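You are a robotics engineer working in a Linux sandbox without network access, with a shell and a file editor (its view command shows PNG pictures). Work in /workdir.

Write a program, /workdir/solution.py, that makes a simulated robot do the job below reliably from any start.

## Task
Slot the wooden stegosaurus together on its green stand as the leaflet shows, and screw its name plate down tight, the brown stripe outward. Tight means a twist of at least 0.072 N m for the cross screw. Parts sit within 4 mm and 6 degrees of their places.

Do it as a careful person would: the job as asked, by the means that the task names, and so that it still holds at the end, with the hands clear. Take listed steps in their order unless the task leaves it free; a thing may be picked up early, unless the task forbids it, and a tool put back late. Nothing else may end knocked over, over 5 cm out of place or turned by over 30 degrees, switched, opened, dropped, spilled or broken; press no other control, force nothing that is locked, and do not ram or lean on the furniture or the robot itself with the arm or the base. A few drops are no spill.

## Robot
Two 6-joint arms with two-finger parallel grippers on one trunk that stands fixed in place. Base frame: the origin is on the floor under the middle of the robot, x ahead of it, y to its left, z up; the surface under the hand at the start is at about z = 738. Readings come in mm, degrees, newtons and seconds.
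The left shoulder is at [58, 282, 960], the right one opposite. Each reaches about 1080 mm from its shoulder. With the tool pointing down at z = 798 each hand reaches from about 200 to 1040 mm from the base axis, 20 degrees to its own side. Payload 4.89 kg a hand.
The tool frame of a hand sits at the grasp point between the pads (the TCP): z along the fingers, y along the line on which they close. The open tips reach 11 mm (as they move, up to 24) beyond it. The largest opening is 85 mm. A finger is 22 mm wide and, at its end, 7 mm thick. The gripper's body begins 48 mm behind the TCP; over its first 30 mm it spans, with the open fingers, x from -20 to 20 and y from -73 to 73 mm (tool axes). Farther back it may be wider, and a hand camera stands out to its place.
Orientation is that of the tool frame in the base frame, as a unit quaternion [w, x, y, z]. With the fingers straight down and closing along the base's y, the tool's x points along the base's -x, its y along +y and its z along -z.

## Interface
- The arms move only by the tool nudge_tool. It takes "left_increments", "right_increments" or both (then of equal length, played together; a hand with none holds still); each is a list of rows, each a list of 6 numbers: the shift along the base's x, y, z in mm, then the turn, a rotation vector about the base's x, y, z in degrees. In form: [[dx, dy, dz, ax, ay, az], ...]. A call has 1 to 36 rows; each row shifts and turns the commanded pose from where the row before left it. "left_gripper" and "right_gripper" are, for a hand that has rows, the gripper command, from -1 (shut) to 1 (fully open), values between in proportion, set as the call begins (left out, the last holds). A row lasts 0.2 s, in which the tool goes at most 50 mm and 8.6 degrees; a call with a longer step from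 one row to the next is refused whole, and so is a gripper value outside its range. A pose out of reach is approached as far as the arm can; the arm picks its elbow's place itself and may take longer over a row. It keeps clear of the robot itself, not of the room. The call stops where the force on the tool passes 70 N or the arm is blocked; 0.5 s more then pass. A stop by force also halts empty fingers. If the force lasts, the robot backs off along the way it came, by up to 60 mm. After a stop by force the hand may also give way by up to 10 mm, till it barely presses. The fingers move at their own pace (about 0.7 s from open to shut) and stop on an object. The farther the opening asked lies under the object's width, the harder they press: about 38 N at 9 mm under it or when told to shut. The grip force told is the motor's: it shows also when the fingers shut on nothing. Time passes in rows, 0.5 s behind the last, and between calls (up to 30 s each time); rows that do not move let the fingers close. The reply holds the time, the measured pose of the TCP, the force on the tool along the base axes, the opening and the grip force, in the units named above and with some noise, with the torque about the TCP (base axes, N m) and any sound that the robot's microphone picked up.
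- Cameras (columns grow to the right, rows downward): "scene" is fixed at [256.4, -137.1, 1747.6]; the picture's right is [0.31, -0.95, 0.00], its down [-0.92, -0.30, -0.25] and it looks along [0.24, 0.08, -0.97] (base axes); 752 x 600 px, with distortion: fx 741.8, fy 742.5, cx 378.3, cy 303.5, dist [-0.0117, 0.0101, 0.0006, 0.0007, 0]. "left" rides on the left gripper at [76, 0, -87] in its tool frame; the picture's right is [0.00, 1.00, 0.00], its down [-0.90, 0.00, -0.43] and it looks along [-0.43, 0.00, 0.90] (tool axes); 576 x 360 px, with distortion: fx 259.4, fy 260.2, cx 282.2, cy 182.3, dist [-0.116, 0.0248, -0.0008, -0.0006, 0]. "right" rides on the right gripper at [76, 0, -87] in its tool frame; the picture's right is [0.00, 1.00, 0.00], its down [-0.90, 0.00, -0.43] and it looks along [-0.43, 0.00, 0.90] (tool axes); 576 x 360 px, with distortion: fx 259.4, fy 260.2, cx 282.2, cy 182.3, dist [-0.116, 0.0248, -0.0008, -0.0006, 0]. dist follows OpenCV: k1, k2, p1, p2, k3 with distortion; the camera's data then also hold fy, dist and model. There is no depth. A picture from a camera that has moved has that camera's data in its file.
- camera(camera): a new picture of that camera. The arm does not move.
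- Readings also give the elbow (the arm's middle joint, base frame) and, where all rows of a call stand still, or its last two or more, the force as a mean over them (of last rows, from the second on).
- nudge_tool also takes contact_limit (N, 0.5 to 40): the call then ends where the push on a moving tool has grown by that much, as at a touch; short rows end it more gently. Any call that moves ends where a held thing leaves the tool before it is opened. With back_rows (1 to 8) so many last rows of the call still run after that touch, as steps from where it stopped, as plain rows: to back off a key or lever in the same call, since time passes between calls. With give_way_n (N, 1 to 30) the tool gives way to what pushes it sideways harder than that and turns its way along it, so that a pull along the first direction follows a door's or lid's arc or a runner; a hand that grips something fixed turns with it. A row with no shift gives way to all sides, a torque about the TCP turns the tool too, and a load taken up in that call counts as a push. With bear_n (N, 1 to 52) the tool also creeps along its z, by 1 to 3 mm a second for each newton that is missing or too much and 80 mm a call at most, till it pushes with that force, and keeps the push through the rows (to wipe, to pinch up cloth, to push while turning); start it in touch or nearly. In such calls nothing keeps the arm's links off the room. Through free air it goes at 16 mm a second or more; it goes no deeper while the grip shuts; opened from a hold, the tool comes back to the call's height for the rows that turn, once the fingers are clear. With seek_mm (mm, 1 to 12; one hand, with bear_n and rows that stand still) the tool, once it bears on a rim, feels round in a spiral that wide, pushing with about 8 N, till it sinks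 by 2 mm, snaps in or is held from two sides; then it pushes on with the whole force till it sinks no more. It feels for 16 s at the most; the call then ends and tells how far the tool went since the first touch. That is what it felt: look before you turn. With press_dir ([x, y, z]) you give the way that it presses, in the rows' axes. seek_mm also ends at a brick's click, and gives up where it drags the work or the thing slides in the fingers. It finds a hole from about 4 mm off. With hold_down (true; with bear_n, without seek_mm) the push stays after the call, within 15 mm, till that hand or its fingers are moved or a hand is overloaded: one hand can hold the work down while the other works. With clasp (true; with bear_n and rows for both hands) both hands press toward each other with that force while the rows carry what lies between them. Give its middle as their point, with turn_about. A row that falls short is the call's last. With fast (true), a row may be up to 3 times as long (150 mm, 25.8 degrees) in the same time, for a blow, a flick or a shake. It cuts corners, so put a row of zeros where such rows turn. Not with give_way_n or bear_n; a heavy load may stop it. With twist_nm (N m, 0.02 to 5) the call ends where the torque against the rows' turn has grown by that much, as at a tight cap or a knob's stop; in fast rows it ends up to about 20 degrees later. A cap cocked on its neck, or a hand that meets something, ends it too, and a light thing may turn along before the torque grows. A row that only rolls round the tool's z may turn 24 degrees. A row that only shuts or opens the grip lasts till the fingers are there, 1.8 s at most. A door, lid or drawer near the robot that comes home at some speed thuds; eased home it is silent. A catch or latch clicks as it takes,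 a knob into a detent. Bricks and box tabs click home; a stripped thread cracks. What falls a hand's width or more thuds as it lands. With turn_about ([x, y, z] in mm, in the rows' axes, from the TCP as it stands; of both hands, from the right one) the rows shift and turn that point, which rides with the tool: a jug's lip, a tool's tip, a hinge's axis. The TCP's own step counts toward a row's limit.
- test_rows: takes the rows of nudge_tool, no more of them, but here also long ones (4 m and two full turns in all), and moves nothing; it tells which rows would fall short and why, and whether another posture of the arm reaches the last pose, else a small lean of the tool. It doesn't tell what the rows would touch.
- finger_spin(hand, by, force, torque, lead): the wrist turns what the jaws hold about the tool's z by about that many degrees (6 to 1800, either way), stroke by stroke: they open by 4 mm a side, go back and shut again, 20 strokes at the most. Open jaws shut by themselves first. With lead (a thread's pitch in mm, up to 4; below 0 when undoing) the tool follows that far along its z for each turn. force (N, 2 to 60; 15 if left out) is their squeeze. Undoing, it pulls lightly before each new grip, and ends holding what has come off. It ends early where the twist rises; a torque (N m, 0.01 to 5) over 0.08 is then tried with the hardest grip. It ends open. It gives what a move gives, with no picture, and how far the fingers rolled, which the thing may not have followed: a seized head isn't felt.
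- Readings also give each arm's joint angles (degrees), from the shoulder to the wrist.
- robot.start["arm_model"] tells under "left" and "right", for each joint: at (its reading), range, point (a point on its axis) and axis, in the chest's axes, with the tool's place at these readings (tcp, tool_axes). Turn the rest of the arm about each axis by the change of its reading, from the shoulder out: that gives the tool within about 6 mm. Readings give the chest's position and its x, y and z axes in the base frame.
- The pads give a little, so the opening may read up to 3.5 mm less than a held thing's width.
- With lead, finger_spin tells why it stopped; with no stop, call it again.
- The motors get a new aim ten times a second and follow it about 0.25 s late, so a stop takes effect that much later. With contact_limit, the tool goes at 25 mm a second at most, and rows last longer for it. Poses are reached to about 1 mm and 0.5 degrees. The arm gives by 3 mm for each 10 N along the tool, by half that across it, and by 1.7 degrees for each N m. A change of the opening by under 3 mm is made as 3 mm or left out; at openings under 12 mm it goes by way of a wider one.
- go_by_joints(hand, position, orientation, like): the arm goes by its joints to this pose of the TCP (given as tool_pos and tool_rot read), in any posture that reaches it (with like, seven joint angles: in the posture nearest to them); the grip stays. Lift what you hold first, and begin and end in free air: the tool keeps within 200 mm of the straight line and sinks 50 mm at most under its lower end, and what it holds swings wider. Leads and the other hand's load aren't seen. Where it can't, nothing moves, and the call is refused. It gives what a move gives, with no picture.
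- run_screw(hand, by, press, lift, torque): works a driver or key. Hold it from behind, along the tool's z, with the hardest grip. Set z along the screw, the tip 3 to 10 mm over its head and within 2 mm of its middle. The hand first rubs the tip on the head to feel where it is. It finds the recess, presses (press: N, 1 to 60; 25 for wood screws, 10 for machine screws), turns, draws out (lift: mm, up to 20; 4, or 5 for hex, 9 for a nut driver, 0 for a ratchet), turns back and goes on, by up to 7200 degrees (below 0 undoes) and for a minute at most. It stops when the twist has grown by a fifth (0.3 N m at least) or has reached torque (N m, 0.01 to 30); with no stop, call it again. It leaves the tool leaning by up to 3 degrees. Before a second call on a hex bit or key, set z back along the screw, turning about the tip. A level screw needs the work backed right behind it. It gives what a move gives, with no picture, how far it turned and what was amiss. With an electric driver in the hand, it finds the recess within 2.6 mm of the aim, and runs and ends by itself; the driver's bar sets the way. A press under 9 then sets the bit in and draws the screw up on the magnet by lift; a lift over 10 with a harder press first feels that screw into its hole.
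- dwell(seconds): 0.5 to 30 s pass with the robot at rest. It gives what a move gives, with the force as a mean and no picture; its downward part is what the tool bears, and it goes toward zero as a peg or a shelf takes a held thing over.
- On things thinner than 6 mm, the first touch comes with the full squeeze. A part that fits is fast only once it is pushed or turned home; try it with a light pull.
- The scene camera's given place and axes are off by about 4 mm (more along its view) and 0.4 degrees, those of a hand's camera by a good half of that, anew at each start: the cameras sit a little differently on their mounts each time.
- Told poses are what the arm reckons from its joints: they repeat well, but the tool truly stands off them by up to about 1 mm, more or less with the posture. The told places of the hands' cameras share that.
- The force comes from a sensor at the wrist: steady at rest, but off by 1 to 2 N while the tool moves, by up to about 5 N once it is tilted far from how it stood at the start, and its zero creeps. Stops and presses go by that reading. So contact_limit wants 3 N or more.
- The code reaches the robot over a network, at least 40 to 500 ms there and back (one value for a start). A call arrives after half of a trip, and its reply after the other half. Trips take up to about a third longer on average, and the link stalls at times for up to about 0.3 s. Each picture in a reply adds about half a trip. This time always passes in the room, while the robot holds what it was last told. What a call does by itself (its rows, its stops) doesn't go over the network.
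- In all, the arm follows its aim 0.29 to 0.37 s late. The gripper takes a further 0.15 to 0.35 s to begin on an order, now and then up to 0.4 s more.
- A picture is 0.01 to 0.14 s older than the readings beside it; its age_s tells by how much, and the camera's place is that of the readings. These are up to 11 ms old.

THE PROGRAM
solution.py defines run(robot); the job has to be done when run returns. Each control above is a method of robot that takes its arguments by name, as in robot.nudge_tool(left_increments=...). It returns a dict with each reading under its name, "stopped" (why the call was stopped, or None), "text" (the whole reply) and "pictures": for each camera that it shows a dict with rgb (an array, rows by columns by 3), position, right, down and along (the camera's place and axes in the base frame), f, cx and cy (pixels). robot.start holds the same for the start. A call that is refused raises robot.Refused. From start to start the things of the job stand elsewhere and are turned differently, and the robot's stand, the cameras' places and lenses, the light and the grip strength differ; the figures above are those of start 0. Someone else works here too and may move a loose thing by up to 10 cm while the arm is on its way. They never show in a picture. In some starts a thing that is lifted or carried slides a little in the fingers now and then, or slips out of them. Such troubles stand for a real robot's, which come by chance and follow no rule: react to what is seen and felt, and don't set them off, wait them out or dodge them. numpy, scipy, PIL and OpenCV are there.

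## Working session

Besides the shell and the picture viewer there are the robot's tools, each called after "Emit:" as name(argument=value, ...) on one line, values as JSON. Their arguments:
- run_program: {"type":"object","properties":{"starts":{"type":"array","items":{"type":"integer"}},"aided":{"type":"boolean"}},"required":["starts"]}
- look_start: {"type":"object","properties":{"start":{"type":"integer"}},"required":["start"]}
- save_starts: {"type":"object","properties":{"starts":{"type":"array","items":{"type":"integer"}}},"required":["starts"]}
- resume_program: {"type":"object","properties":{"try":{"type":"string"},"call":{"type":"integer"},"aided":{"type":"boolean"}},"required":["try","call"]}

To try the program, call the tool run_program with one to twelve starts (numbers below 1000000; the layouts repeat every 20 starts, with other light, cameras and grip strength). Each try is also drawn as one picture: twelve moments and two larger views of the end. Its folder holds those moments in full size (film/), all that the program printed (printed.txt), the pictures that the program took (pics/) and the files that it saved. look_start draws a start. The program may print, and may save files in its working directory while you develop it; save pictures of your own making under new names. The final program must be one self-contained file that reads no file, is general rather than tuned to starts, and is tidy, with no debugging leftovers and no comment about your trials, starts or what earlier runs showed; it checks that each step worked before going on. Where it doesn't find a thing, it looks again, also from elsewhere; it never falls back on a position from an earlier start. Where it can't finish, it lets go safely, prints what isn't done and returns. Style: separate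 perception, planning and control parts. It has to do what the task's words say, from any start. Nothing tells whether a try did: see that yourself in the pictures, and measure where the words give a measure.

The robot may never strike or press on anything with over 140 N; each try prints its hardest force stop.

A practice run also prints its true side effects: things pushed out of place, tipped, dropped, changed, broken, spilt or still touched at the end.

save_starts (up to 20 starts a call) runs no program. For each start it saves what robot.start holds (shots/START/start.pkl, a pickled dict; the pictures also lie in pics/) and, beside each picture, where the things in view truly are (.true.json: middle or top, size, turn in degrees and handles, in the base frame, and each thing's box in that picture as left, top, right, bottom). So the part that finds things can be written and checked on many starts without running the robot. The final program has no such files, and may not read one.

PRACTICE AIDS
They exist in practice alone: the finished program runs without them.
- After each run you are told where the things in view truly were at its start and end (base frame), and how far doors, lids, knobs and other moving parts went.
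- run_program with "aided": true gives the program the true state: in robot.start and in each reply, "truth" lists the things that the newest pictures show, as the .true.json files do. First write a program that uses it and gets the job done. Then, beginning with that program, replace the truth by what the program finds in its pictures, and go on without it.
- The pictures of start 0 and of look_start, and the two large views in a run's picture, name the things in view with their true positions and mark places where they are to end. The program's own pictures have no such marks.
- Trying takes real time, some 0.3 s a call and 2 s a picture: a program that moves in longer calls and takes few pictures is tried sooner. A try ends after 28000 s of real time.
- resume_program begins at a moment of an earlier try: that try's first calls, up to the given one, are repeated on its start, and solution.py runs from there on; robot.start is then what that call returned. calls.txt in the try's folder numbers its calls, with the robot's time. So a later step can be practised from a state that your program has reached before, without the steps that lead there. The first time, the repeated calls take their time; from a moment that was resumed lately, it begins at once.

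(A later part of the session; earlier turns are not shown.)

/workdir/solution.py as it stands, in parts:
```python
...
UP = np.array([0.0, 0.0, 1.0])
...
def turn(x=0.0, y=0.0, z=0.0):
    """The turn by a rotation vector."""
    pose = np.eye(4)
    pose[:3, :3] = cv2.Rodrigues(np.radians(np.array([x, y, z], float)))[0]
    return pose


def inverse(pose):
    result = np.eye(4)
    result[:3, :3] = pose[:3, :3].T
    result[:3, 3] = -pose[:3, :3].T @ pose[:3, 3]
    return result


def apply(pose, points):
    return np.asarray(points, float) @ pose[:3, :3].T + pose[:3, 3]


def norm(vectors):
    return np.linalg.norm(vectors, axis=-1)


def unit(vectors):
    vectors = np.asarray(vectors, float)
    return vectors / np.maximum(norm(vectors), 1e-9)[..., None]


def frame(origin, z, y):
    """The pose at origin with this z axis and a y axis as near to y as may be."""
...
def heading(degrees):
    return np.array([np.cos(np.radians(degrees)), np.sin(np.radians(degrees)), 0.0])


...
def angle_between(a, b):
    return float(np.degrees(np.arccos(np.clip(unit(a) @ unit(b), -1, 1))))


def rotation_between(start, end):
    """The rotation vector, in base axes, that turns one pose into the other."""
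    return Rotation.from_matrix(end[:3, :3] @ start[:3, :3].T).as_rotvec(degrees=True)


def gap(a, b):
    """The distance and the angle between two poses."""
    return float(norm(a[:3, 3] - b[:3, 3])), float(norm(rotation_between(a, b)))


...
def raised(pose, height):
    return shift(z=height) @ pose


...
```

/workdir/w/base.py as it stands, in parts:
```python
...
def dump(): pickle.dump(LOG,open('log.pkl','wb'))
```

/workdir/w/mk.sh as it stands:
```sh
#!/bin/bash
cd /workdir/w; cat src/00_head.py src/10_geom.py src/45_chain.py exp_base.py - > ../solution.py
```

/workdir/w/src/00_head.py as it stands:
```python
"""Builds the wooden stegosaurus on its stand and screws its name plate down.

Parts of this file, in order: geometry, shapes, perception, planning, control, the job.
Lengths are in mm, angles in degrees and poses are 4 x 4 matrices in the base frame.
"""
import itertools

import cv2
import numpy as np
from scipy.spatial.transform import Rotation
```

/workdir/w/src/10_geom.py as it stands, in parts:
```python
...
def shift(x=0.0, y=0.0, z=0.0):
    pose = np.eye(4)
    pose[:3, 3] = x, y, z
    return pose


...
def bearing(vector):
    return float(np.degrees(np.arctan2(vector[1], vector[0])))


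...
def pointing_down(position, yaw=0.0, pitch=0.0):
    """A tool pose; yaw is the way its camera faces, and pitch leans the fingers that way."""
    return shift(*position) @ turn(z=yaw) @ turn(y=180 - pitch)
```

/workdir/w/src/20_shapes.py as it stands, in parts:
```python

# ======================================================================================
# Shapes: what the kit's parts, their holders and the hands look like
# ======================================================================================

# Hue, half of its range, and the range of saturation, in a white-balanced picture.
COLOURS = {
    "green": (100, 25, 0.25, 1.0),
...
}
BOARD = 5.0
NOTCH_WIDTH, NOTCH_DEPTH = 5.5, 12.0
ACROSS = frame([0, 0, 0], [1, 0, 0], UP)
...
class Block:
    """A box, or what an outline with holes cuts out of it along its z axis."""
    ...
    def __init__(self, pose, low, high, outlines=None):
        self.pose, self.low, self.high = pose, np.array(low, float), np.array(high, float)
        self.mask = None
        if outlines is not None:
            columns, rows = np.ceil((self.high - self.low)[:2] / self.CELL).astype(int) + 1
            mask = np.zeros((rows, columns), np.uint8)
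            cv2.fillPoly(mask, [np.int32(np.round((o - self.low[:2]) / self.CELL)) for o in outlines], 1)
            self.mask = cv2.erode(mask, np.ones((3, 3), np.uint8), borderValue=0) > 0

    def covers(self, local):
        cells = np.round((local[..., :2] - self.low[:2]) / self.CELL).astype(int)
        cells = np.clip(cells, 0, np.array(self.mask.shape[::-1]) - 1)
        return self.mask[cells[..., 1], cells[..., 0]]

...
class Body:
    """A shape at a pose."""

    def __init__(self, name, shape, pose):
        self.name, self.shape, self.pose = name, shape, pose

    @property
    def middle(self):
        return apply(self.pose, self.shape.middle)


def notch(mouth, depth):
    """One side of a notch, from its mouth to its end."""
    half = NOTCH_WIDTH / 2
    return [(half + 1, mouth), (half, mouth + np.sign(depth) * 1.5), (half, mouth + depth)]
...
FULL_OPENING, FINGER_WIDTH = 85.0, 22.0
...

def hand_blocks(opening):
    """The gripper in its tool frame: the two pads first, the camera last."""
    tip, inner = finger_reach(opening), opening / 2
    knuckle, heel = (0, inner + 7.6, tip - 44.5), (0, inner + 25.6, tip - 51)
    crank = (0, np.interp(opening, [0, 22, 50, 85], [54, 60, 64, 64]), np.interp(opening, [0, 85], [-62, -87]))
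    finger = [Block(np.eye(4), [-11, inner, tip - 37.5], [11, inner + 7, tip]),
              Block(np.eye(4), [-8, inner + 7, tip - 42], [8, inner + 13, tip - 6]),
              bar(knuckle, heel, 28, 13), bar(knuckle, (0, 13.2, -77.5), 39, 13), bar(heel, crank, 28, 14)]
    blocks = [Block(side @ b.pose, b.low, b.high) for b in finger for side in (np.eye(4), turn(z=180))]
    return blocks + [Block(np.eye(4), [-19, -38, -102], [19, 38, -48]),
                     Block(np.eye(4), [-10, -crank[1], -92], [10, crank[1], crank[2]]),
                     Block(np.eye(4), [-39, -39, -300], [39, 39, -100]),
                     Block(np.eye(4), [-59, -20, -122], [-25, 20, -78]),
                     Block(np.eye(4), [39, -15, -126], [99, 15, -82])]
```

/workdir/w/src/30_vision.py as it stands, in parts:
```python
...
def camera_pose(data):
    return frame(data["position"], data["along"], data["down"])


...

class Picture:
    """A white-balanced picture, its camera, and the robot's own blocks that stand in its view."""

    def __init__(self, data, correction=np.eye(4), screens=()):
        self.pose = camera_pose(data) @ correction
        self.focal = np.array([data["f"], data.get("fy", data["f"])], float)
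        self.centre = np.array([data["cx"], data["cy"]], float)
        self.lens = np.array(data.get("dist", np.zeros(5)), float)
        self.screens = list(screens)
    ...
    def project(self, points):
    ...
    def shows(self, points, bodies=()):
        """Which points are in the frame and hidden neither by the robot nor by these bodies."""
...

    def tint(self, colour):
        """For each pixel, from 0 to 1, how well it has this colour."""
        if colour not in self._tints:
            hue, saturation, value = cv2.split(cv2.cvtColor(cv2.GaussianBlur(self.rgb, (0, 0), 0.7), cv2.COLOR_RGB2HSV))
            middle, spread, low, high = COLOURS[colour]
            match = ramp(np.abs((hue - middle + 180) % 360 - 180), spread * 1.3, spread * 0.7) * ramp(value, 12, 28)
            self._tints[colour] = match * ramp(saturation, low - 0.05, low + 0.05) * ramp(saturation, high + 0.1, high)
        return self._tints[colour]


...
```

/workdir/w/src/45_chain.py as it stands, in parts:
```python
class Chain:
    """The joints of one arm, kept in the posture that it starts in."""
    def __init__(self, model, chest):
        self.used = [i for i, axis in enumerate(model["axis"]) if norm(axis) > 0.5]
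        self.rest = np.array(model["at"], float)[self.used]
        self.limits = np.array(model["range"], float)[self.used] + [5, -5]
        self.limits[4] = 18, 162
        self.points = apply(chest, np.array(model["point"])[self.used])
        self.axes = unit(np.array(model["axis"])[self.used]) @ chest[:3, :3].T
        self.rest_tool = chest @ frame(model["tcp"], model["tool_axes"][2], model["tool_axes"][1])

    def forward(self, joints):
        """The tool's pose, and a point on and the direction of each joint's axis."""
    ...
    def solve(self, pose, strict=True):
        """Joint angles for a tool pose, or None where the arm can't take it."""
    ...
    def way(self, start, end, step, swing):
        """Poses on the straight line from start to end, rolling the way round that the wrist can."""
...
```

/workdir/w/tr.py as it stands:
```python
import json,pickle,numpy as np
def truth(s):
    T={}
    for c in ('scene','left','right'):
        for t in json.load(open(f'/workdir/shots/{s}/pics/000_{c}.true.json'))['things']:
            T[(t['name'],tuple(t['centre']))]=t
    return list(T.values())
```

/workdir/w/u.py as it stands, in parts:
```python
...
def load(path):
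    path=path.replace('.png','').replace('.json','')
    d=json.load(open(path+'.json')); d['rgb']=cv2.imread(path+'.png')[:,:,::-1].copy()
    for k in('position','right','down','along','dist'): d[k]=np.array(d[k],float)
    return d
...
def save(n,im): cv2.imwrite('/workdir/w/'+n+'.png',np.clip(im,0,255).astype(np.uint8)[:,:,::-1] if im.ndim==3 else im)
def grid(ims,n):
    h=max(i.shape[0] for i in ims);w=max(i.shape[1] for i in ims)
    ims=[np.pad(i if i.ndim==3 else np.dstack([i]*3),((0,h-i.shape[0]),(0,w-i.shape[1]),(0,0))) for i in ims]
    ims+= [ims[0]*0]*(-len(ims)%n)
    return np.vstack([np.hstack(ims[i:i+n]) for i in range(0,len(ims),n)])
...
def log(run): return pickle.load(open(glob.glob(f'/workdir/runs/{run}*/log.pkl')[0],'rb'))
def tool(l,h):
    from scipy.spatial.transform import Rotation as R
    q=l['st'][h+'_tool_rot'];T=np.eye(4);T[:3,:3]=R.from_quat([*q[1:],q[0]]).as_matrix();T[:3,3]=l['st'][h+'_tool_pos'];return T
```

View /workdir/w/a.png

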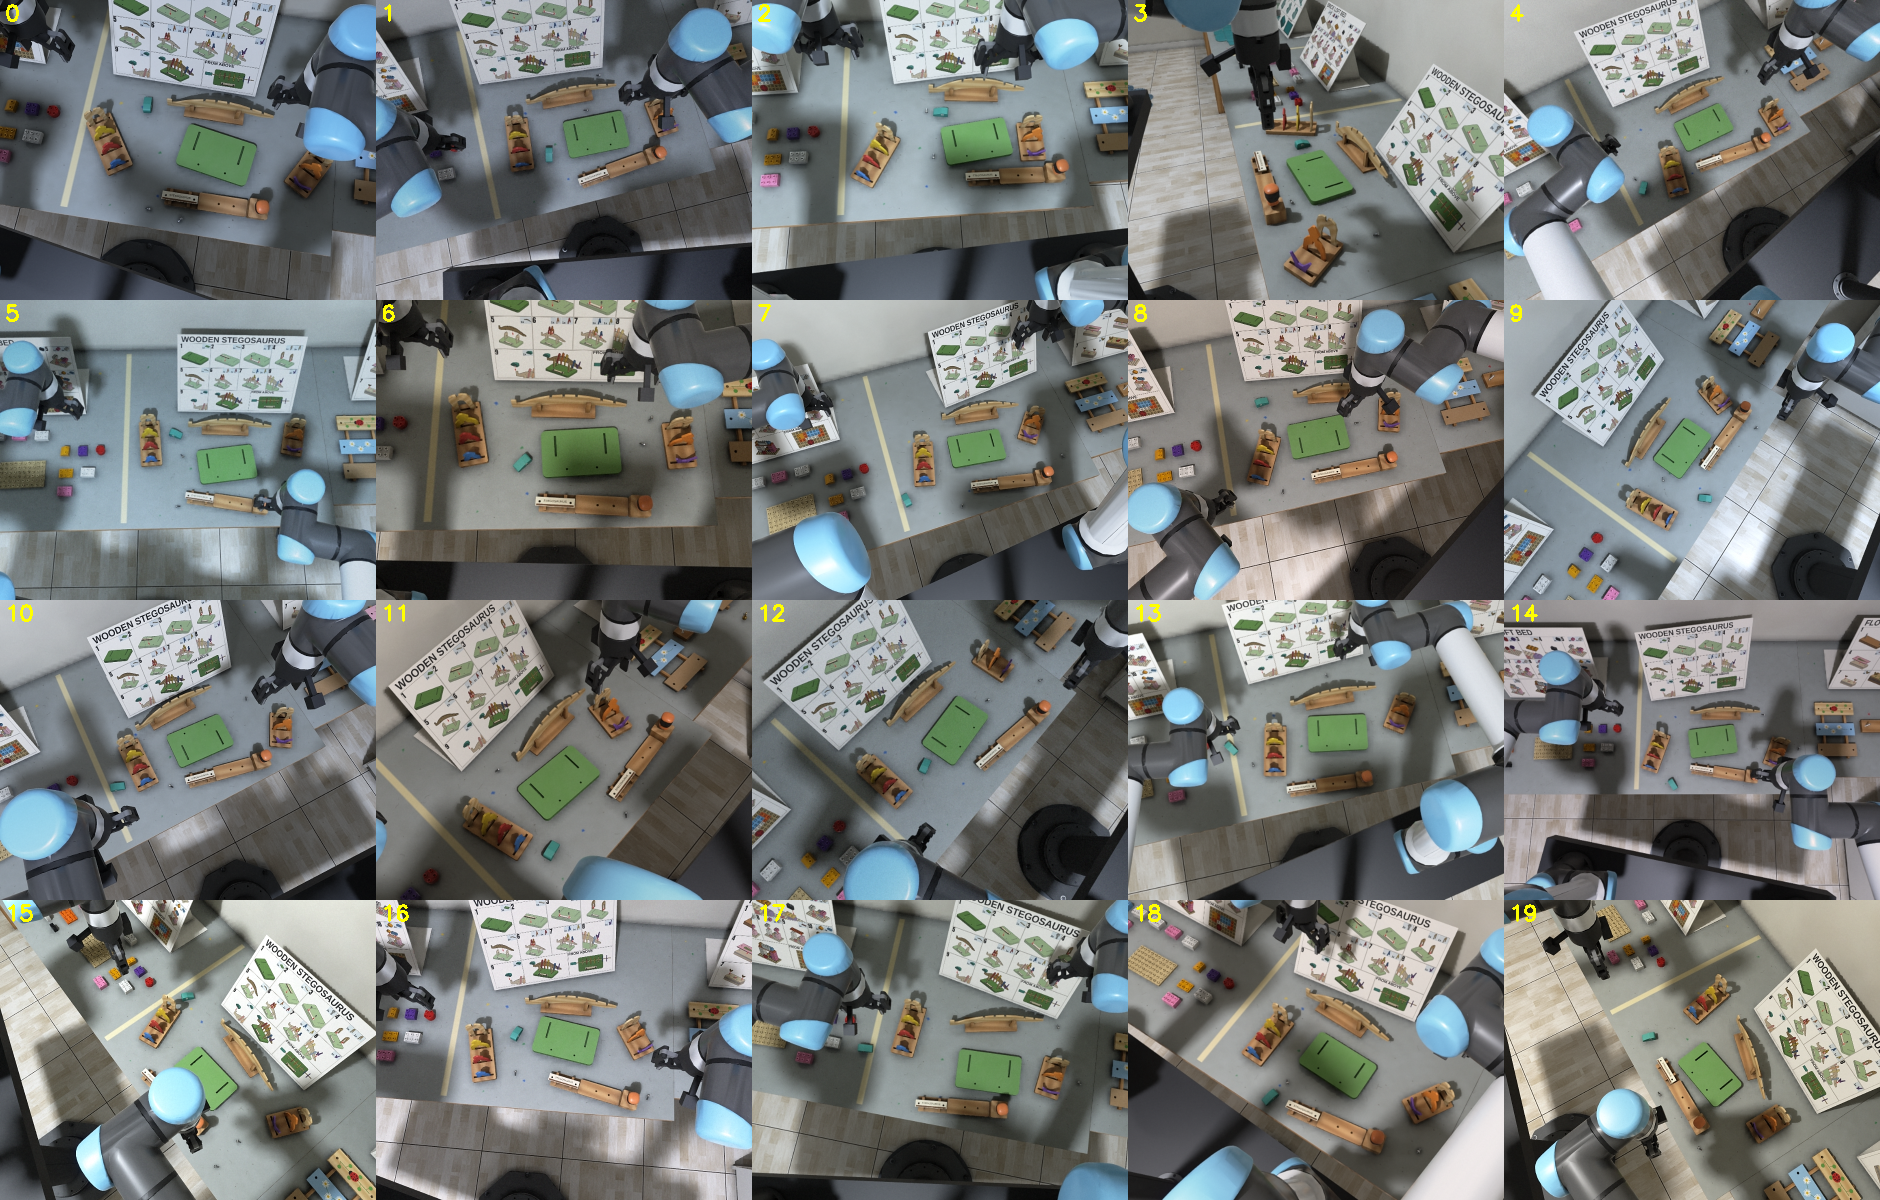

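```bash
cd /workdir/w; cat > t2.py <<'E'
from lib import *
from tr import truth
import time
for s in range(20):
    d=pickle.load(open(f'../shots/{s}/start.pkl','rb'))
    if s==0:
        print([k for k in d if k!='pictures']); m=d['arm_model']['left']; print({k:np.round(v,1).tolist() if k!='note' else v for k,v in m.items()})
    ch={h:Chain(d['arm_model'][h],shift(*d['chest position'])) for h in('left','right')}
    o=''
    for t in truth(s):
        if t['name'] in('dinosaur backbone','tall leg frame','short leg frame','dinosaur head','cross screw','stubby screwdriver','name plate'):
            p=np.array([*t['centre'][:2],t['foot_top_z'][1]+5]);r=''
            for h in ch:
                k=[dz for dz in (0,60,120,200) if ch[h].solve(pointing_down(p+[0,0,dz])) is not None]; r+=str(len(k))
            if r!='44': o+=' %s(%d,%d):%s'%(t['name'][-9:],*p[:2],r)
    print(s,o)
c=ch['right'];t=time.time()
for z in(765,835,900,960,1060):
    print(z,[(y,max([x for x in range(700,1100,10) if c.solve(pointing_down([x,y,z])) is not None]+[0])) for y in(-400,-282,-100,0,100,200)])
print((time.time()-t)/1200)
E
python t2.py
```

```text
['stopped', 'text', 't', 'left_tool_pos', 'left_tool_rot', 'left_contact_force', 'left_torque', 'left_width', 'left_gripper_force', 'left_joint angles', 'left_elbow', 'right_tool_pos', 'right_tool_rot', 'right_contact_force', 'right_torque', 'right_width', 'right_gripper_force', 'right_joint angles', 'right_elbow', 'chest position', 'chest axes', 'arm_model']Traceback (most recent call last):
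  File "/workdir/w/t2.py", line 7, in <module>
    print([k for k in d if k!='pictures']); m=d['arm_model']['left']; print({k:np.round(v,1).tolist() if k!='note' else v for k,v in m.items()})
                                                                               ~~~~~~~~^^^^^
    return _wrapfunc(a, 'round', decimals=decimals, out=out)
    return _wrapit(obj, method, *args, **kwds)
    result = getattr(arr, method)(*args, **kwds)
numpy._core._exceptions._UFuncOutputCastingError: Cannot cast ufunc 'multiply' output from dtype('float64') to dtype('bool') with casting rule 'same_kind'
```

```bash
cd /workdir/w; sed -i "s/print(\[k for k in d if k!='pictures'\]); //; s/print({k:np.round.*$/print(m)/" t2.py; python t2.py
```

```text
{'at': [0.98, 3.19, 0.0, 103.6, 106.87, 89.97, 0.92], 'range': [[-170.0, 170.0], [-95.0, 112.0], [0.0, 0.0], [2.0, 164.0], [-66.0, 273.0], [-170.0, 170.0], [-175.0, 175.0]], 'point': [[60.0, 420.0, 0.0], [57.6, 282.0, 0.0], [57.6, 282.0, 0.0], [83.5, 412.6, 424.3], [458.7, 406.2, 311.1], [456.6, 279.2, 311.1], [556.7, 277.4, 211.3]], 'axis': [[0.0, 0.0, -1.0], [0.0171, 0.9999, 0.0], [0.0, 0.0, 0.0], [0.0171, 0.9999, 0.0], [-0.0171, -0.9999, 0.0], [0.9999, -0.0171, 0.0014], [-0.0014, 0.0005, 1.0]], 'slides': [False, False, False, False, False, False, False], 'tcp': [556.9, 277.4, 69.2], 'tool_axes': [[-1.0, 0.001, -0.0014], [0.001, 1.0, -0.0005], [0.0014, -0.0005, -1.0]]}
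0  leg frame(594,-404):04
1  leg frame(599,319):40
2  leg frame(497,-341):34
3  leg frame(630,-272):24 leg frame(719,207):41  backbone(816,15):43 oss screw(749,-278):04
4  oss screw(617,304):42 oss screw(687,-309):04
5  leg frame(924,-342):03 leg frame(819,176):40  backbone(871,-108):03 saur head(807,75):43 rewdriver(608,-258):34
6  leg frame(509,-323):34
7  leg frame(555,-441):04  backbone(650,-254):24 oss screw(375,-463):04
8  leg frame(611,-370):04 leg frame(799,31):43  backbone(766,-251):04 saur head(926,-43):00
9  leg frame(912,-369):04 leg frame(931,127):00  backbone(1012,-105):00 ame plate(773,-132):34 oss screw(681,-318):04 oss screw(884,17):20 rewdriver(750,-335):04
10  leg frame(655,-352):04 leg frame(775,162):40  backbone(833,-30):23 saur head(664,247):43 oss screw(771,-280):04
11  leg frame(625,280):42
12  leg frame(805,-225):04 leg frame(860,289):40  backbone(873,8):10 saur head(724,183):43
13  leg frame(505,-477):04  backbone(612,-256):34 oss screw(698,-269):04
14  leg frame(710,-285):04 leg frame(640,215):43 oss screw(703,-371):04 oss screw(825,-200):04
15  leg frame(957,-284):01 leg frame(736,256):40  backbone(896,-21):00 saur head(819,280):40 oss screw(743,-260):04 oss screw(646,-297):04
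16  leg frame(840,-157):04 leg frame(660,293):40  backbone(846,46):31 oss screw(637,-276):34
17  leg frame(528,-425):04  backbone(655,-235):34 oss screw(471,-503):04 oss screw(656,-441):04
18  leg frame(527,-443):04 oss screw(364,-463):04
19  leg frame(927,-226):03 leg frame(933,263):30  backbone(920,-13):00
765 [(-400, 980), (-282, 970), (-100, 920), (0, 880), (100, 820), (200, 740)]
835 [(-400, 970), (-282, 960), (-100, 910), (0, 870), (100, 810), (200, 730)]
900 [(-400, 960), (-282, 950), (-100, 900), (0, 860), (100, 800), (200, 710)]
960 [(-400, 940), (-282, 930), (-100, 880), (0, 840), (100, 780), (200, 0)]
1060 [(-400, 910), (-282, 890), (-100, 840), (0, 800), (100, 730), (200, 0)]
0.004381909370422364
```

```bash
cd /workdir/w
python - <<'E'
from lib import *
L=log('004')
for i in range(7):
    T=tool(L[i],'right');print(T[:3,3]-[439,-73,757],'yaw %.0f'%bearing(T[:3,0]),T[:3,2], L[i]['st']['right_joint angles'])
print({k:v for k,v in L[0]['pic'].items() if k!='rgb'})
print(L[0]['st']['chest axes'])
print(pointing_down([0,0,0],0,0), pointing_down([0,0,0],0,20))
E
```

```text
[30.9 -0.5 89.1] yaw -180 [-0.43 -0.   -0.9 ] [21.6, 27.6, 0.0, 98.7, 102.6, 81.1, 19.6]
[-12.9  -0.4  84.1] yaw -180 [ 0.09 -0.   -1.  ] [29.3, 15.4, 0.0, 123.5, 143.3, 92.6, 29.1]
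[  0.1   4.2 103.8] yaw -100 [-0.03 -0.17 -0.99] [31.2, 18.4, 0.0, 111.7, 123.6, 97.2, -48.1]
[-10.4  18.6 110.7] yaw -60 [ 0.17 -0.3  -0.94] [39.1, 19.0, 0.0, 112.7, 128.2, 109.9, -80.5]
[ 22.7  17.9 189.5] yaw -140 [-0.32 -0.27 -0.91] [30.0, 24.1, 0.0, 86.9, 86.4, 94.4, -8.8]
[  0.6  -3.  103.2] yaw 100 [-0.03  0.17 -0.98] [22.2, 13.1, 0.0, 122.4, 138.0, 80.2, 102.3]
[-17.5 -10.2 110.7] yaw 31 [ 0.29  0.18 -0.94] [26.2, 9.2, 0.0, 135.1, 164.2, 88.0, 175.2]
{'position': array([438.2, -72.8, 955.9]), 'right': array([-0.,  1., -0.]), 'down': array([1.  , 0.  , 0.01]), 'along': array([ 0.01, -0.  , -1.  ]), 'f': 259.4, 'cx': 282.2, 'cy': 182.3, 'fy': 260.2, 'dist': array([-0.12,  0.02, -0.  , -0.  ,  0.  ]), 'model': 'radial', 'age_s': 0.044}
[[1.0, 0.0001, 0.0], [-0.0001, 1.0, 0.0001], [0.0, -0.0001, 1.0]]
[[-1.  0.  0.  0.]
 [ 0.  1.  0.  0.]
 [-0.  0. -1.  0.]
 [ 0.  0.  0.  1.]] [[-0.94  0.    0.34  0.  ]
 [ 0.    1.    0.    0.  ]
 [-0.34  0.   -0.94  0.  ]
 [ 0.    0.    0.    1.  ]]
```

```bash
cd /workdir/w; python - <<'E'
import re
s=open('src/30_vision.py').read()
a=s.index('class Picture:'); b=s.index('    @property\n    def eye')
s=s[:a]+'''class Camera:
    """A lens at a pose, and the robot's own blocks that stand in its view, each with a margin."""

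    def __init__(self, data, pose, screens=()):
        self.pose, self.screens = pose, list(screens)
        self.focal = np.array([data["f"], data.get("fy", data["f"])], float)
        self.centre = np.array([data["cx"], data["cy"]], float)
        self.lens = np.array(data.get("dist", np.zeros(5)), float)
        self.size = np.array(np.shape(data["rgb"])[1::-1])

'''+s[b:]
s=s.replace('''    def tint(self, colour):
''','''
class Picture(Camera):
    """What a camera saw, white-balanced."""

    def __init__(self, data, correction=np.eye(4), screens=()):
        self.told = camera_pose(data)
        super().__init__(data, self.told @ correction, screens)
        self.rgb = self._balanced(np.asarray(data["rgb"], np.float32))
        self._tints = {}

    @staticmethod
    def _balanced(rgb):
        pixels = rgb[::4, ::4].reshape(-1, 3)
        top = pixels.max(1)
        grey = pixels[(top > 50) & (top < 240) & (top - pixels.min(1) < 0.25 * top)]
        if len(grey) < 100:
            return rgb
        cast = np.median(grey / grey.mean(1, keepdims=True), axis=0)
        return rgb * np.float32(130 / np.median(grey) / cast)

    @functools.cached_property
    def open_view(self):
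        """1 for each pixel that the robot doesn't cover."""
        mask = np.ones(self.size[::-1], np.float32)
        for block, _ in self.screens:
            skin = block.skin(15)
            pixels = self.project(skin[(skin - self.eye) @ self.pose[:3, 2] > 0.4 * norm(skin - self.eye)])
            if len(pixels):
                cv2.fillConvexPoly(mask, cv2.convexHull(np.int32(pixels)), 0)
        return cv2.erode(mask, np.ones((9, 9), np.uint8), borderValue=0)

    def tint(self, colour):
''')
open('src/30_vision.py','w').write(s)
s=open('src/00_head.py').read().replace('import itertools','import functools\nimport itertools');open('src/00_head.py','w').write(s)
s=open('src/20_shapes.py').read()
s=s.replace('def hand_blocks(opening):','@functools.cache\ndef hand_blocks(opening):')
s+='''

@functools.cache
def hand_skin(opening):
    """Points all over the gripper but for its pads."""
    return np.vstack([block.skin(14) for block in hand_blocks(opening)[2:]])
'''
s=s.replace('''    def covers(self, local):''','''    def moved(self, pose):
        return Block(pose @ self.pose, self.low, self.high)

    def covers(self, local):''').replace('[Block(side @ b.pose, b.low, b.high) for b in finger for side','[block.moved(side) for block in finger for side')
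s=s.replace('''        return apply(self.pose, self.shape.middle)
''','''        return apply(self.pose, self.shape.middle)

    @property
    def cloud(self):
        return apply(self.pose, self.shape.cloud)
''')
open('src/20_shapes.py','w').write(s)
s=open('src/45_chain.py').read()
s='''

# ======================================================================================
# Planning: reach, free space, viewpoints and grips
# ======================================================================================
'''+s[1:]
s=s.replace('''        self.limits[4] = 18, 162
''','''        self.limits[2, 1], self.limits[4] = 152, (18, 162)
''')
open('src/45_chain.py','w').write(s)
E
cat > src/46_room.py <<'E'


class Hand:
    """The state of an arm with its gripper, its camera and the body that it holds."""

    LINK_RADIUS = 58.0

    def __init__(self, side, start):
        self.side, self.outward = side, 1 if side == "left" else -1
        chest = frame(start["chest position"], start["chest axes"][2], start["chest axes"][1])
        self.chain = Chain(start["arm_model"][side], chest)
        self.load = self.hold = None
        self.read(start)
        self.lens = start["pictures"][side]
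        self.mount, self.correction = inverse(self.pose) @ camera_pose(self.lens), np.eye(4)

    def read(self, reply):
        self.pose = shift(*reply[f"{self.side}_tool_pos"])
        self.pose[:3, :3] = Rotation.from_quat(np.roll(reply[f"{self.side}_tool_rot"], -1)).as_matrix()
        self.width = float(reply[f"{self.side}_width"])
        self.opening = float(np.clip(round(self.width), 0, FULL_OPENING))
        self.force = np.array(reply[f"{self.side}_contact_force"], float)
        self.torque = np.array(reply[f"{self.side}_torque"], float)
        if self.load:
            self.load.pose = self.pose @ self.hold

    def links(self, joints):
        """Points along the middle of the forearm and the wrist."""
        corners = self.chain.forward(joints)[1][2:]
        return np.vstack([np.linspace(a, b, int(norm(b - a) / 40) + 2) for a, b in zip(corners, corners[1:])])

    def balls(self, pose=None):
        """The arm as an obstacle: rows of x, y, z and radius."""
        pose = self.pose if pose is None else pose
        links = self.links(self.chain.solve(pose, strict=False))
        return np.vstack([as_balls(apply(pose, hand_skin(self.opening)), 8), as_balls(links, self.LINK_RADIUS + 15)])

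    def screens(self, other, pose=None):
        """The blocks of both hands that may stand in the view of this one's camera."""
        pose = self.pose if pose is None else pose
        own = [(block.moved(pose), 0.4 if i < 2 else 2.0) for i, block in enumerate(hand_blocks(self.opening)[:-3])]
        return own + [(block.moved(other.pose), 0.8 if i < 2 else 2.5) for i, block in enumerate(hand_blocks(other.opening))]


def as_balls(points, radius):
    return np.c_[points, np.full(len(points), radius)]


class World:
    """All that is known: the height of the table, the bodies by name, and the two hands."""

    def __init__(self, hands):
        self.hands, self.table, self.bodies = hands, USUAL_TABLE, {}

    def other(self, hand):
        return self.hands[hand is self.hands[0]]

    def besides(self, *bodies):
        return [body for body in self.bodies.values() if body not in bodies]


class Room:
    """The free space of one hand: among the bodies and, unless it is taken to be alone, the other arm."""

    MARGIN = 14.0

    def __init__(self, world, hand, without=(), alone=False):
        self.world, self.hand = world, hand
        bodies = world.besides(hand.load, *without)
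        balls = [as_balls(body.cloud, 12 if body.name == "leaflet" else 0) for body in bodies]
        balls += [] if alone else [world.other(hand).balls()]
        self.balls = np.vstack(balls + [np.zeros((1, 4))])

    def clearance(self, pose, opening=None, loaded=True):
        """The least distance from the arm and its load to anything else; far below zero out of reach."""
        hand = self.hand
        joints = hand.chain.solve(pose)
        if joints is None:
            return -1000.0
        opening = hand.opening if opening is None else opening
        links = hand.links(joints)
        least = min(apply(pose, hand_skin(opening))[:, 2].min(), links[:, 2].min() - hand.LINK_RADIUS) - self.world.table
        high = self.balls[self.balls[:, 2] + self.balls[:, 3] > links[:, 2].min() - 2 * hand.LINK_RADIUS]
        if len(high):
            least = min(least, (cdist(links, high[:, :3]) - high[:, 3]).min() - hand.LINK_RADIUS)
        points = apply(inverse(pose), self.balls[:, :3])
        blocks = hand_blocks(opening) + ([hand.load.shape.box.moved(hand.hold)] if hand.load and loaded else [])
        for block in blocks:
            near = norm(points - block.middle) - self.balls[:, 3] < block.radius + 2 * self.MARGIN
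            if near.any():
                least = min(least, (block.distance(points[near]) - self.balls[near, 3]).min())
        return float(min(least, 2 * self.MARGIN))

    def is_free(self, start, end, margin):
        return all(self.clearance(pose) >= margin for pose in self.hand.chain.way(start, end, 22, 12))

    def _above(self, pose, height):
        """The pose at that height, drawn in or pushed out as far as the arm's reach demands."""
        inward = unit((self.hand.chain.points[0] - pose[:3, 3]) * (1, 1, 0))
        for distance in (0, 15, 30, -30, 60, -60, 100, 150):
            higher = shift(*(distance * inward + (height - pose[2, 3]) * UP)) @ pose
            if self.hand.chain.solve(higher) is not None:
                return higher
        return pose

    def route(self, goal):
        """The corners of a free way to the goal, as low as may be, or None."""
        start = self.hand.pose
        leave, arrive = (min(self.clearance(pose) - 1.5, self.MARGIN / 2) for pose in (start, goal))
        if arrive < -3:
            return None
        short = gap(start, goal)[0] < 60
        if self.is_free(start, goal, min(leave, arrive) if short else self.MARGIN):
            return [goal]
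        lowest = max(start[2, 3], goal[2, 3])
        for height in np.arange(lowest, max(lowest + 1, self.world.table + 430), 30):
            up, over = self._above(start, height), self._above(goal, height)
            if self.is_free(up, over, self.MARGIN) and self.is_free(start, up, leave) and self.is_free(over, goal, arrive):
                return [up, over, goal]
        return None

    def _outlooks(self, target, eye):
        """Tool poses that have the target in view from this eye, each with a cost."""
        mount = self.hand.mount
        for yaw, across, down in itertools.product(range(-180, 180, 30), (0, -0.45, 0.45), (-0.05, -0.3)):
            upright = pointing_down([0, 0, 0], yaw)
            ray, wanted = (upright @ mount)[:3, :3] @ unit([across, down, 1]), unit(target - eye)
            lean = angle_between(ray, wanted)
            if lean < 50:
                pose = turn(*unit(np.cross(ray, wanted)) * lean) @ upright
                pose = shift(*(eye - (pose @ mount)[:3, 3])) @ pose
                yield lean / 30 + 1.5 * abs(across) - down + gap(pose, self.hand.pose)[1] / 120, pose

    def viewpoint(self, points, stations, share=0.7):
        """A free pose from which the hand's camera sees that share of the points, else the most, else None.

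        A station is the camera's bearing, elevation and distance from the points; earlier ones are preferred.
        """
        target, hand = (points.min(0) + points.max(0)) / 2, self.hand
        options = []
        for rank, (azimuth, elevation, distance) in enumerate(stations):
            eye = target + distance * (np.cos(np.radians(elevation)) * heading(azimuth) + np.sin(np.radians(elevation)) * UP)
            outlooks = sorted(self._outlooks(target, eye), key=lambda option: option[0])[:14]
            options += [(cost + 0.4 * rank, pose) for cost, pose in outlooks]
        best, most = None, 0.0
        for _, pose in sorted(options, key=lambda option: option[0]):
            if self.clearance(pose) < self.MARGIN + 2:
                continue
            camera = Camera(hand.lens, pose @ hand.mount, hand.screens(self.world.other(hand), pose))
            seen = camera.shows(points, self.world.besides(hand.load)).mean()
            if seen > most + 0.05 and self.route(pose):
                best, most = pose, seen
                if seen >= share:
                    break
        return best
E
cat > src/50_control.py <<'E'


# ======================================================================================
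# Control: moving the arms
# ======================================================================================

class Trouble(Exception):
    """A step didn't work out."""


class Arm(Hand):
    """A hand that can be moved."""

    def __init__(self, side, robot):
        super().__init__(side, robot.start)
        self.robot = robot

    def call(self, control, **arguments):
        try:
            reply = getattr(self.robot, control)(**arguments)
        except self.robot.Refused as refusal:
            raise Trouble(f"{control} was refused: {refusal}") from refusal
        self.read(reply)
        return reply

    def play(self, rows, opening=None, **options):
        """Plays rows of increments, and tells why they were stopped, or None."""
        if opening is not None:
            options[f"{self.side}_gripper"] = float(np.clip(2 * opening / FULL_OPENING - 1, -1, 1))
        rows = np.array(rows, float).tolist()
        for first in range(0, len(rows), 36):
            stopped = self.call("nudge_tool", **{f"{self.side}_increments": rows[first:first + 36]}, **options)["stopped"]
            if stopped:
                return stopped
        return None

    def follow(self, corners, step=42.0, **options):
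        """Goes through these poses on straight lines, and tells why it was stopped, or None."""
        poses = [self.pose]
        for corner in corners:
            if len(poses) == 1 or max(gap(poses[-1], corner)) > 0.01:
                poses += self.chain.way(poses[-1], corner, step, 8.0)
        rows = [np.r_[b[:3, 3] - a[:3, 3], rotation_between(a, b)] for a, b in zip(poses, poses[1:])]
        return self.play(rows + [np.zeros(6)] * (len(rows) > 1), **options)

    def move(self, *corners, **options):
        """Goes through free air."""
        stopped = self.follow(corners, **options)
        distance, angle = gap(self.pose, corners[-1])
        if stopped or distance > 8 or angle > 4:
            raise Trouble(f"the {self.side} arm didn't get there ({stopped or 'it fell short'})")

    def set_fingers(self, opening):
        self.play([np.zeros(6)], opening)


class Rig:
    """Both arms in their world."""

    def __init__(self, robot):
        self.robot = robot
        self.arms = [Arm("left", robot), Arm("right", robot)]
        self.world = World(self.arms)

    def picture(self, arm):
        data = self.robot.camera(camera=arm.side)["pictures"][arm.side]
        return Picture(data, arm.correction, arm.screens(self.world.other(arm)))

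    def park(self, arm):
        """Takes the arm out of the other one's way."""
        goal = pointing_down([430, arm.outward * 480, self.world.table + 340])
        if gap(arm.pose, goal)[0] > 20:
            route = Room(self.world, arm).route(goal)
            if not route:
                raise Trouble(f"the {arm.side} arm has no way out")
            arm.move(*route)

    def travel(self, arm, goal, **options):
        """Takes the arm to a pose by a free way; the other arm makes room if it has to."""
        route = Room(self.world, arm).route(goal)
        if not route:
            self.park(self.world.other(arm))
            route = Room(self.world, arm).route(goal)
        if not route:
            raise Trouble(f"the {arm.side} arm has no free way")
        arm.move(*route, **options)

    def look(self, arm, points, stations, share=0.7):
        """A list with a picture of the points from one of the stations; empty where none can be had."""
        goal = Room(self.world, arm).viewpoint(np.atleast_2d(points), stations, share)
        if goal is None:
            return []
        self.travel(arm, goal)
        return [self.picture(arm)]
E
python - <<'E'
s=open('/workdir/w/src/20_shapes.py').read()
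s=s.replace('''        self.mask = None
        if outlines''','''        self.middle, self.radius = apply(pose, (self.low + self.high) / 2), norm(self.high - self.low) / 2
        self.mask = None
        if outlines''').replace('BOARD = 5.0\n','USUAL_TABLE = 738.0\nBOARD = 5.0\n')
open('/workdir/w/src/20_shapes.py','w').write(s)
s=open('/workdir/w/src/00_head.py').read().replace('from scipy.spatial.transform','from scipy.spatial.distance import cdist\nfrom scipy.spatial.transform');open('/workdir/w/src/00_head.py','w').write(s)
E
cat > dev.py <<'E'


# ---- development wrapper ----
import pickle, time, traceback
_LOG = []; _OUT = [None]; _LAST = {}; _TAG = ['']
np.set_printoptions(precision=2, suppress=True, linewidth=170)
def pp(T): return '[%.2f %.2f %.2f | %.2f %.2f %.2f]' % (*T[:3, 3], *Rotation.from_matrix(T[:3, :3]).as_euler('xyz', degrees=True))
def note(*a):
    print('%6.1f c%d p%d' % (_LAST.get('t', 0), _Spy.n, len(_LOG)), *[pp(x) if isinstance(x, np.ndarray) and x.shape == (4, 4) else '%.2f' % x if isinstance(x, float) else x for x in a], file=_OUT[0], flush=True)
def note_truth(*names):
    if _LOG and _LOG[-1]['truth']:
        note('   TRUTH', [(t['name'][-12:], t['centre'], t['yaw'], t['tilt']) for t in _LOG[-1]['truth'] if any(n[:5] in t['name'] for n in names) and 'centre' in t])
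class _Spy:
    n = 0; world = None
    def __init__(s, r): s.r = r; s.start = r.start; s.Refused = r.Refused; _LAST.update({k: v for k, v in r.start.items() if k not in ('pictures', 'truth', 'arm_model')})
    def __getattr__(s, name):
        def f(**k):
            d = getattr(s.r, name)(**k); _Spy.n += 1
            if name == 'camera':
                w = _Spy.world; pic = dict(d['pictures'][k['camera']])
                pic['rgb'] = cv2.imencode('.png', np.asarray(pic['rgb'], np.uint8))[1]
                _LOG.append(dict(tag=_TAG[0], h=k['camera'], pic=pic, st=dict(_LAST), truth=d.get('truth'), n=_Spy.n,
                                 corr={h.side: h.correction.copy() for h in w.hands} if w else None, table=w.table if w else None,
                                 bodies={n: b.pose.copy() for n, b in w.bodies.items()} if w else None))
            elif 't' in d:
                _LAST.update({k: v for k, v in d.items() if k not in ('pictures', 'truth', 'text')})
                ex = [l[:200] for l in d['text'].split('\n') if not l.startswith(('t:', 'left_', 'right_', 'chest')) and 'joints allow' not in l]
                if ex: note('   >', name, {a: b for a, b in k.items() if 'incr' not in a}, ex)
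            return d
        return f
_run = run
_World = World
class World(_World):
    def __init__(s, *a): super().__init__(*a); _Spy.world = s
def run(robot):
    _OUT[0] = open('out.txt', 'w'); t = time.process_time()
    try: _run(_Spy(robot))
    except Exception:
        note(traceback.format_exc()); print(traceback.format_exc()[-600:])
    finally:
        note('cpu', time.process_time() - t); pickle.dump(_LOG, open('log.pkl', 'wb'))
E
cat > build.sh <<'E'
#!/bin/bash
# build.sh final | build.sh dev [extra.py]   (lines ending in "#DEV" exist only in dev builds)
cd /workdir/w
if [ "$1" = final ]; then cat src/*.py | grep -v '#DEV$' > ../solution.py; else cat src/*.py $2 dev.py > ../solution.py; fi
python -c "import ast;ast.parse(open('/workdir/solution.py').read())"; wc -l ../solution.py
E
chmod +x build.sh
cat > x_survey.py <<'E'


def run(robot):
    rig = Rig(robot); w = rig.world
    t = [t for t in robot.start['truth'] if t['name'] == 'dinosaur stand'][0]
    c = np.array([*t['centre'][:2], w.table])
    for arm in rig.arms:
        arm.move(raised(arm.pose, max(0, w.table + 340 - arm.pose[2, 3])))
    for arm in rig.arms:
        rig.travel(arm, pointing_down([max(380, c[0] - 130), c[1] + arm.outward * 190, w.table + 330], 0, -10)); rig.picture(arm)
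    for arm in rig.arms:
        rig.park(w.other(arm)); o = arm.outward
        for dx, dy, az in ((-110, 290, 180), (110, 290, 180), (0, 240, -100), (130, 90, 180), (-120, 90, 180)):
            p = rig.look(arm, c + [dx, o * dy, 0], [(o * az, 75, 300), (o * az, 88, 300), (180, 60, 330)]); note(arm.side, dx, dy, len(p), arm.pose)
        for az in (180, 110, 40, -110):
            p = rig.look(arm, c + [0, 0, 16], [(o * az, 70, 260), (o * az, 85, 260)]); note(arm.side, az, len(p), arm.pose)
E
./build.sh dev x_survey.py; grep -n "def run" ../solution.py
```

```text
1084 ../solution.py
1030:def run(robot):
1078:def run(robot):
```

Emit:
run_program(starts=[8,9], aided=true)

```text
start 8: the program ran to its end; ended at 56 s after 44 calls; force stops 0; side effects: none; picture: runs/013_start8/film.png
truly, at the start (base frame, mm): dinosaur stand middle [693.0, -99.0, 749.0], turned 59.0 degrees; short leg frame middle [611.0, -370.0, 787.0], turned -48.0 degrees; tall leg frame middle [799.0, 31.0, 795.0], turned -56.0 degrees; red rib middle [748.0, 107.0, 784.0], turned -56.0 degrees; orange rib middle [580.0, -335.0, 794.0], turned -48.0 degrees; yellow rib middle [774.0, 69.0, 789.0], turned -56.0 degrees; blue rib middle [723.0, 146.0, 777.0], turned -56.0 degrees; tail spike piece middle [550.0, -301.0, 769.0], turned -48.0 degrees; dinosaur backbone middle [766.0, -251.0, 793.0], turned -130.0 degrees; dinosaur head middle [926.0, -43.0, 752.0], turned 67.0 degrees; name plate middle [579.0, -26.0, 763.0], turned -122.0 degrees; cross screw middle [639.0, -233.0, 744.0], turned -167.0 degrees; cross screw middle [637.0, 115.0, 744.0], turned -98.0 degrees; stubby screwdriver middle [471.0, -198.0, 793.0], turned 54.0 degrees; fittings stand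 middle [528.0, -107.0, 759.0], turned -122.0 degrees; backbone rest middle [775.0, -241.0, 771.0], turned -130.0 degrees
truly, at the end (base frame, mm): dinosaur stand middle [693.0, -99.0, 749.0], turned 59.0 degrees; short leg frame middle [611.0, -370.0, 787.0], turned -48.0 degrees; tall leg frame middle [799.0, 31.0, 795.0], turned -56.0 degrees; red rib middle [748.0, 107.0, 784.0], turned -56.0 degrees; orange rib middle [580.0, -335.0, 794.0], turned -48.0 degrees; yellow rib middle [774.0, 69.0, 789.0], turned -56.0 degrees; blue rib middle [723.0, 146.0, 777.0], turned -56.0 degrees; tail spike piece middle [550.0, -301.0, 769.0], turned -48.0 degrees; dinosaur backbone middle [766.0, -251.0, 793.0], turned -130.0 degrees; dinosaur head middle [926.0, -43.0, 752.0], turned 67.0 degrees; name plate middle [579.0, -26.0, 763.0], turned -122.0 degrees; cross screw middle [639.0, -233.0, 744.0], turned -167.0 degrees; cross screw middle [637.0, 115.0, 744.0], turned -98.0 degrees; slotted stand middle [761.0, 88.0, 748.0], turned -146.0 degrees; fittings stand middle [528.0, -107.0, 759.0], turned -122.0 degrees; stubby screwdriver middle [471.0, -198.0, 793.0], turned 54.0 degrees

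start 9: the program ran to its end; ended at 60 s after 44 calls; force stops 0; side effects: none; picture: runs/013_start9/film.png
truly, at the start (base frame, mm): dinosaur stand middle [879.0, -117.0, 755.0], turned -97.0 degrees; short leg frame middle [912.0, -369.0, 793.0], turned -23.0 degrees; tall leg frame middle [931.0, 127.0, 802.0], turned 0.0 degrees; red rib middle [839.0, 126.0, 790.0], turned 0.0 degrees; orange rib middle [870.0, -351.0, 800.0], turned -23.0 degrees; yellow rib middle [885.0, 126.0, 796.0], turned 0.0 degrees; blue rib middle [793.0, 126.0, 783.0], turned 0.0 degrees; tail spike piece middle [828.0, -333.0, 775.0], turned -23.0 degrees; dinosaur backbone middle [1012.0, -105.0, 799.0], turned -91.0 degrees; dinosaur head middle [721.0, 4.0, 759.0], turned -158.0 degrees; name plate middle [773.0, -132.0, 769.0], turned -96.0 degrees; cross screw middle [681.0, -318.0, 751.0], turned 107.0 degrees; cross screw middle [884.0, 17.0, 751.0], turned 11.0 degrees; stubby screwdriver middle [750.0, -335.0, 799.0], turned 80.0 degrees; fittings stand middle [762.0, -228.0, 765.0], turned -96.0 degrees; slotted stand middle [870.0, -351.0, 754.0], turned -113.0 degrees
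truly, at the end (base frame, mm): dinosaur stand middle [879.0, -117.0, 755.0], turned -97.0 degrees; short leg frame middle [912.0, -369.0, 793.0], turned -23.0 degrees; tall leg frame middle [931.0, 127.0, 802.0], turned 0.0 degrees; red rib middle [839.0, 126.0, 790.0], turned 0.0 degrees; orange rib middle [870.0, -351.0, 800.0], turned -23.0 degrees; yellow rib middle [885.0, 126.0, 796.0], turned 0.0 degrees; blue rib middle [793.0, 126.0, 783.0], turned 0.0 degrees; tail spike piece middle [828.0, -333.0, 775.0], turned -23.0 degrees; dinosaur backbone middle [1012.0, -105.0, 799.0], turned -91.0 degrees; dinosaur head middle [721.0, 4.0, 759.0], turned -158.0 degrees; name plate middle [773.0, -132.0, 769.0], turned -96.0 degrees; cross screw middle [681.0, -318.0, 751.0], turned 107.0 degrees; cross screw middle [884.0, 17.0, 751.0], turned 11.0 degrees; backbone rest middle [1012.0, -91.0, 778.0], turned -91.0 degrees; slotted stand middle [862.0, 126.0, 754.0], turned -90.0 degrees; fittings stand middle [762.0, -228.0, 765.0], turned -96.0 degrees
```

```bash
cd /workdir/w; tail -3 ../runs/013_start8/out.txt; tail -1 ../runs/013_start9/out.txt; cat >> u.py <<'E'
def log(run):
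    L=pickle.load(open(sorted(glob.glob(f'/workdir/runs/{run}/log.pkl')or glob.glob(f'/workdir/runs/{run}*/log.pkl'))[0],'rb'))
    for l in L:
        if np.ndim(l['pic']['rgb'])<3: l['pic']['rgb']=cv2.imdecode(l['pic']['rgb'],1)
    return L
def sheet(L,idx,n=5,k=.66):
    ims=[]
    for i in idx:
        im=cv2.resize(np.array(L[i]['pic']['rgb']),None,fx=k,fy=k,interpolation=cv2.INTER_AREA if k<1 else cv2.INTER_CUBIC);cv2.putText(im,str(i),(4,16),0,.55,(255,255,0),2);ims.append(im)
    save('a',grid(ims,n))
E
python -c "
from u import *
sheet(log('013_start8'),range(20))"
```

```text
  53.8 c42 p19 right 40 1 [715.60 -101.90 908.50 | 173.60 -3.35 -57.05]
  55.5 c44 p20 right -110 1 [658.80 -32.20 911.00 | 179.39 -13.72 -59.62]
  55.5 c44 p20 cpu 1.89
  59.5 c44 p20 cpu 2.41
```

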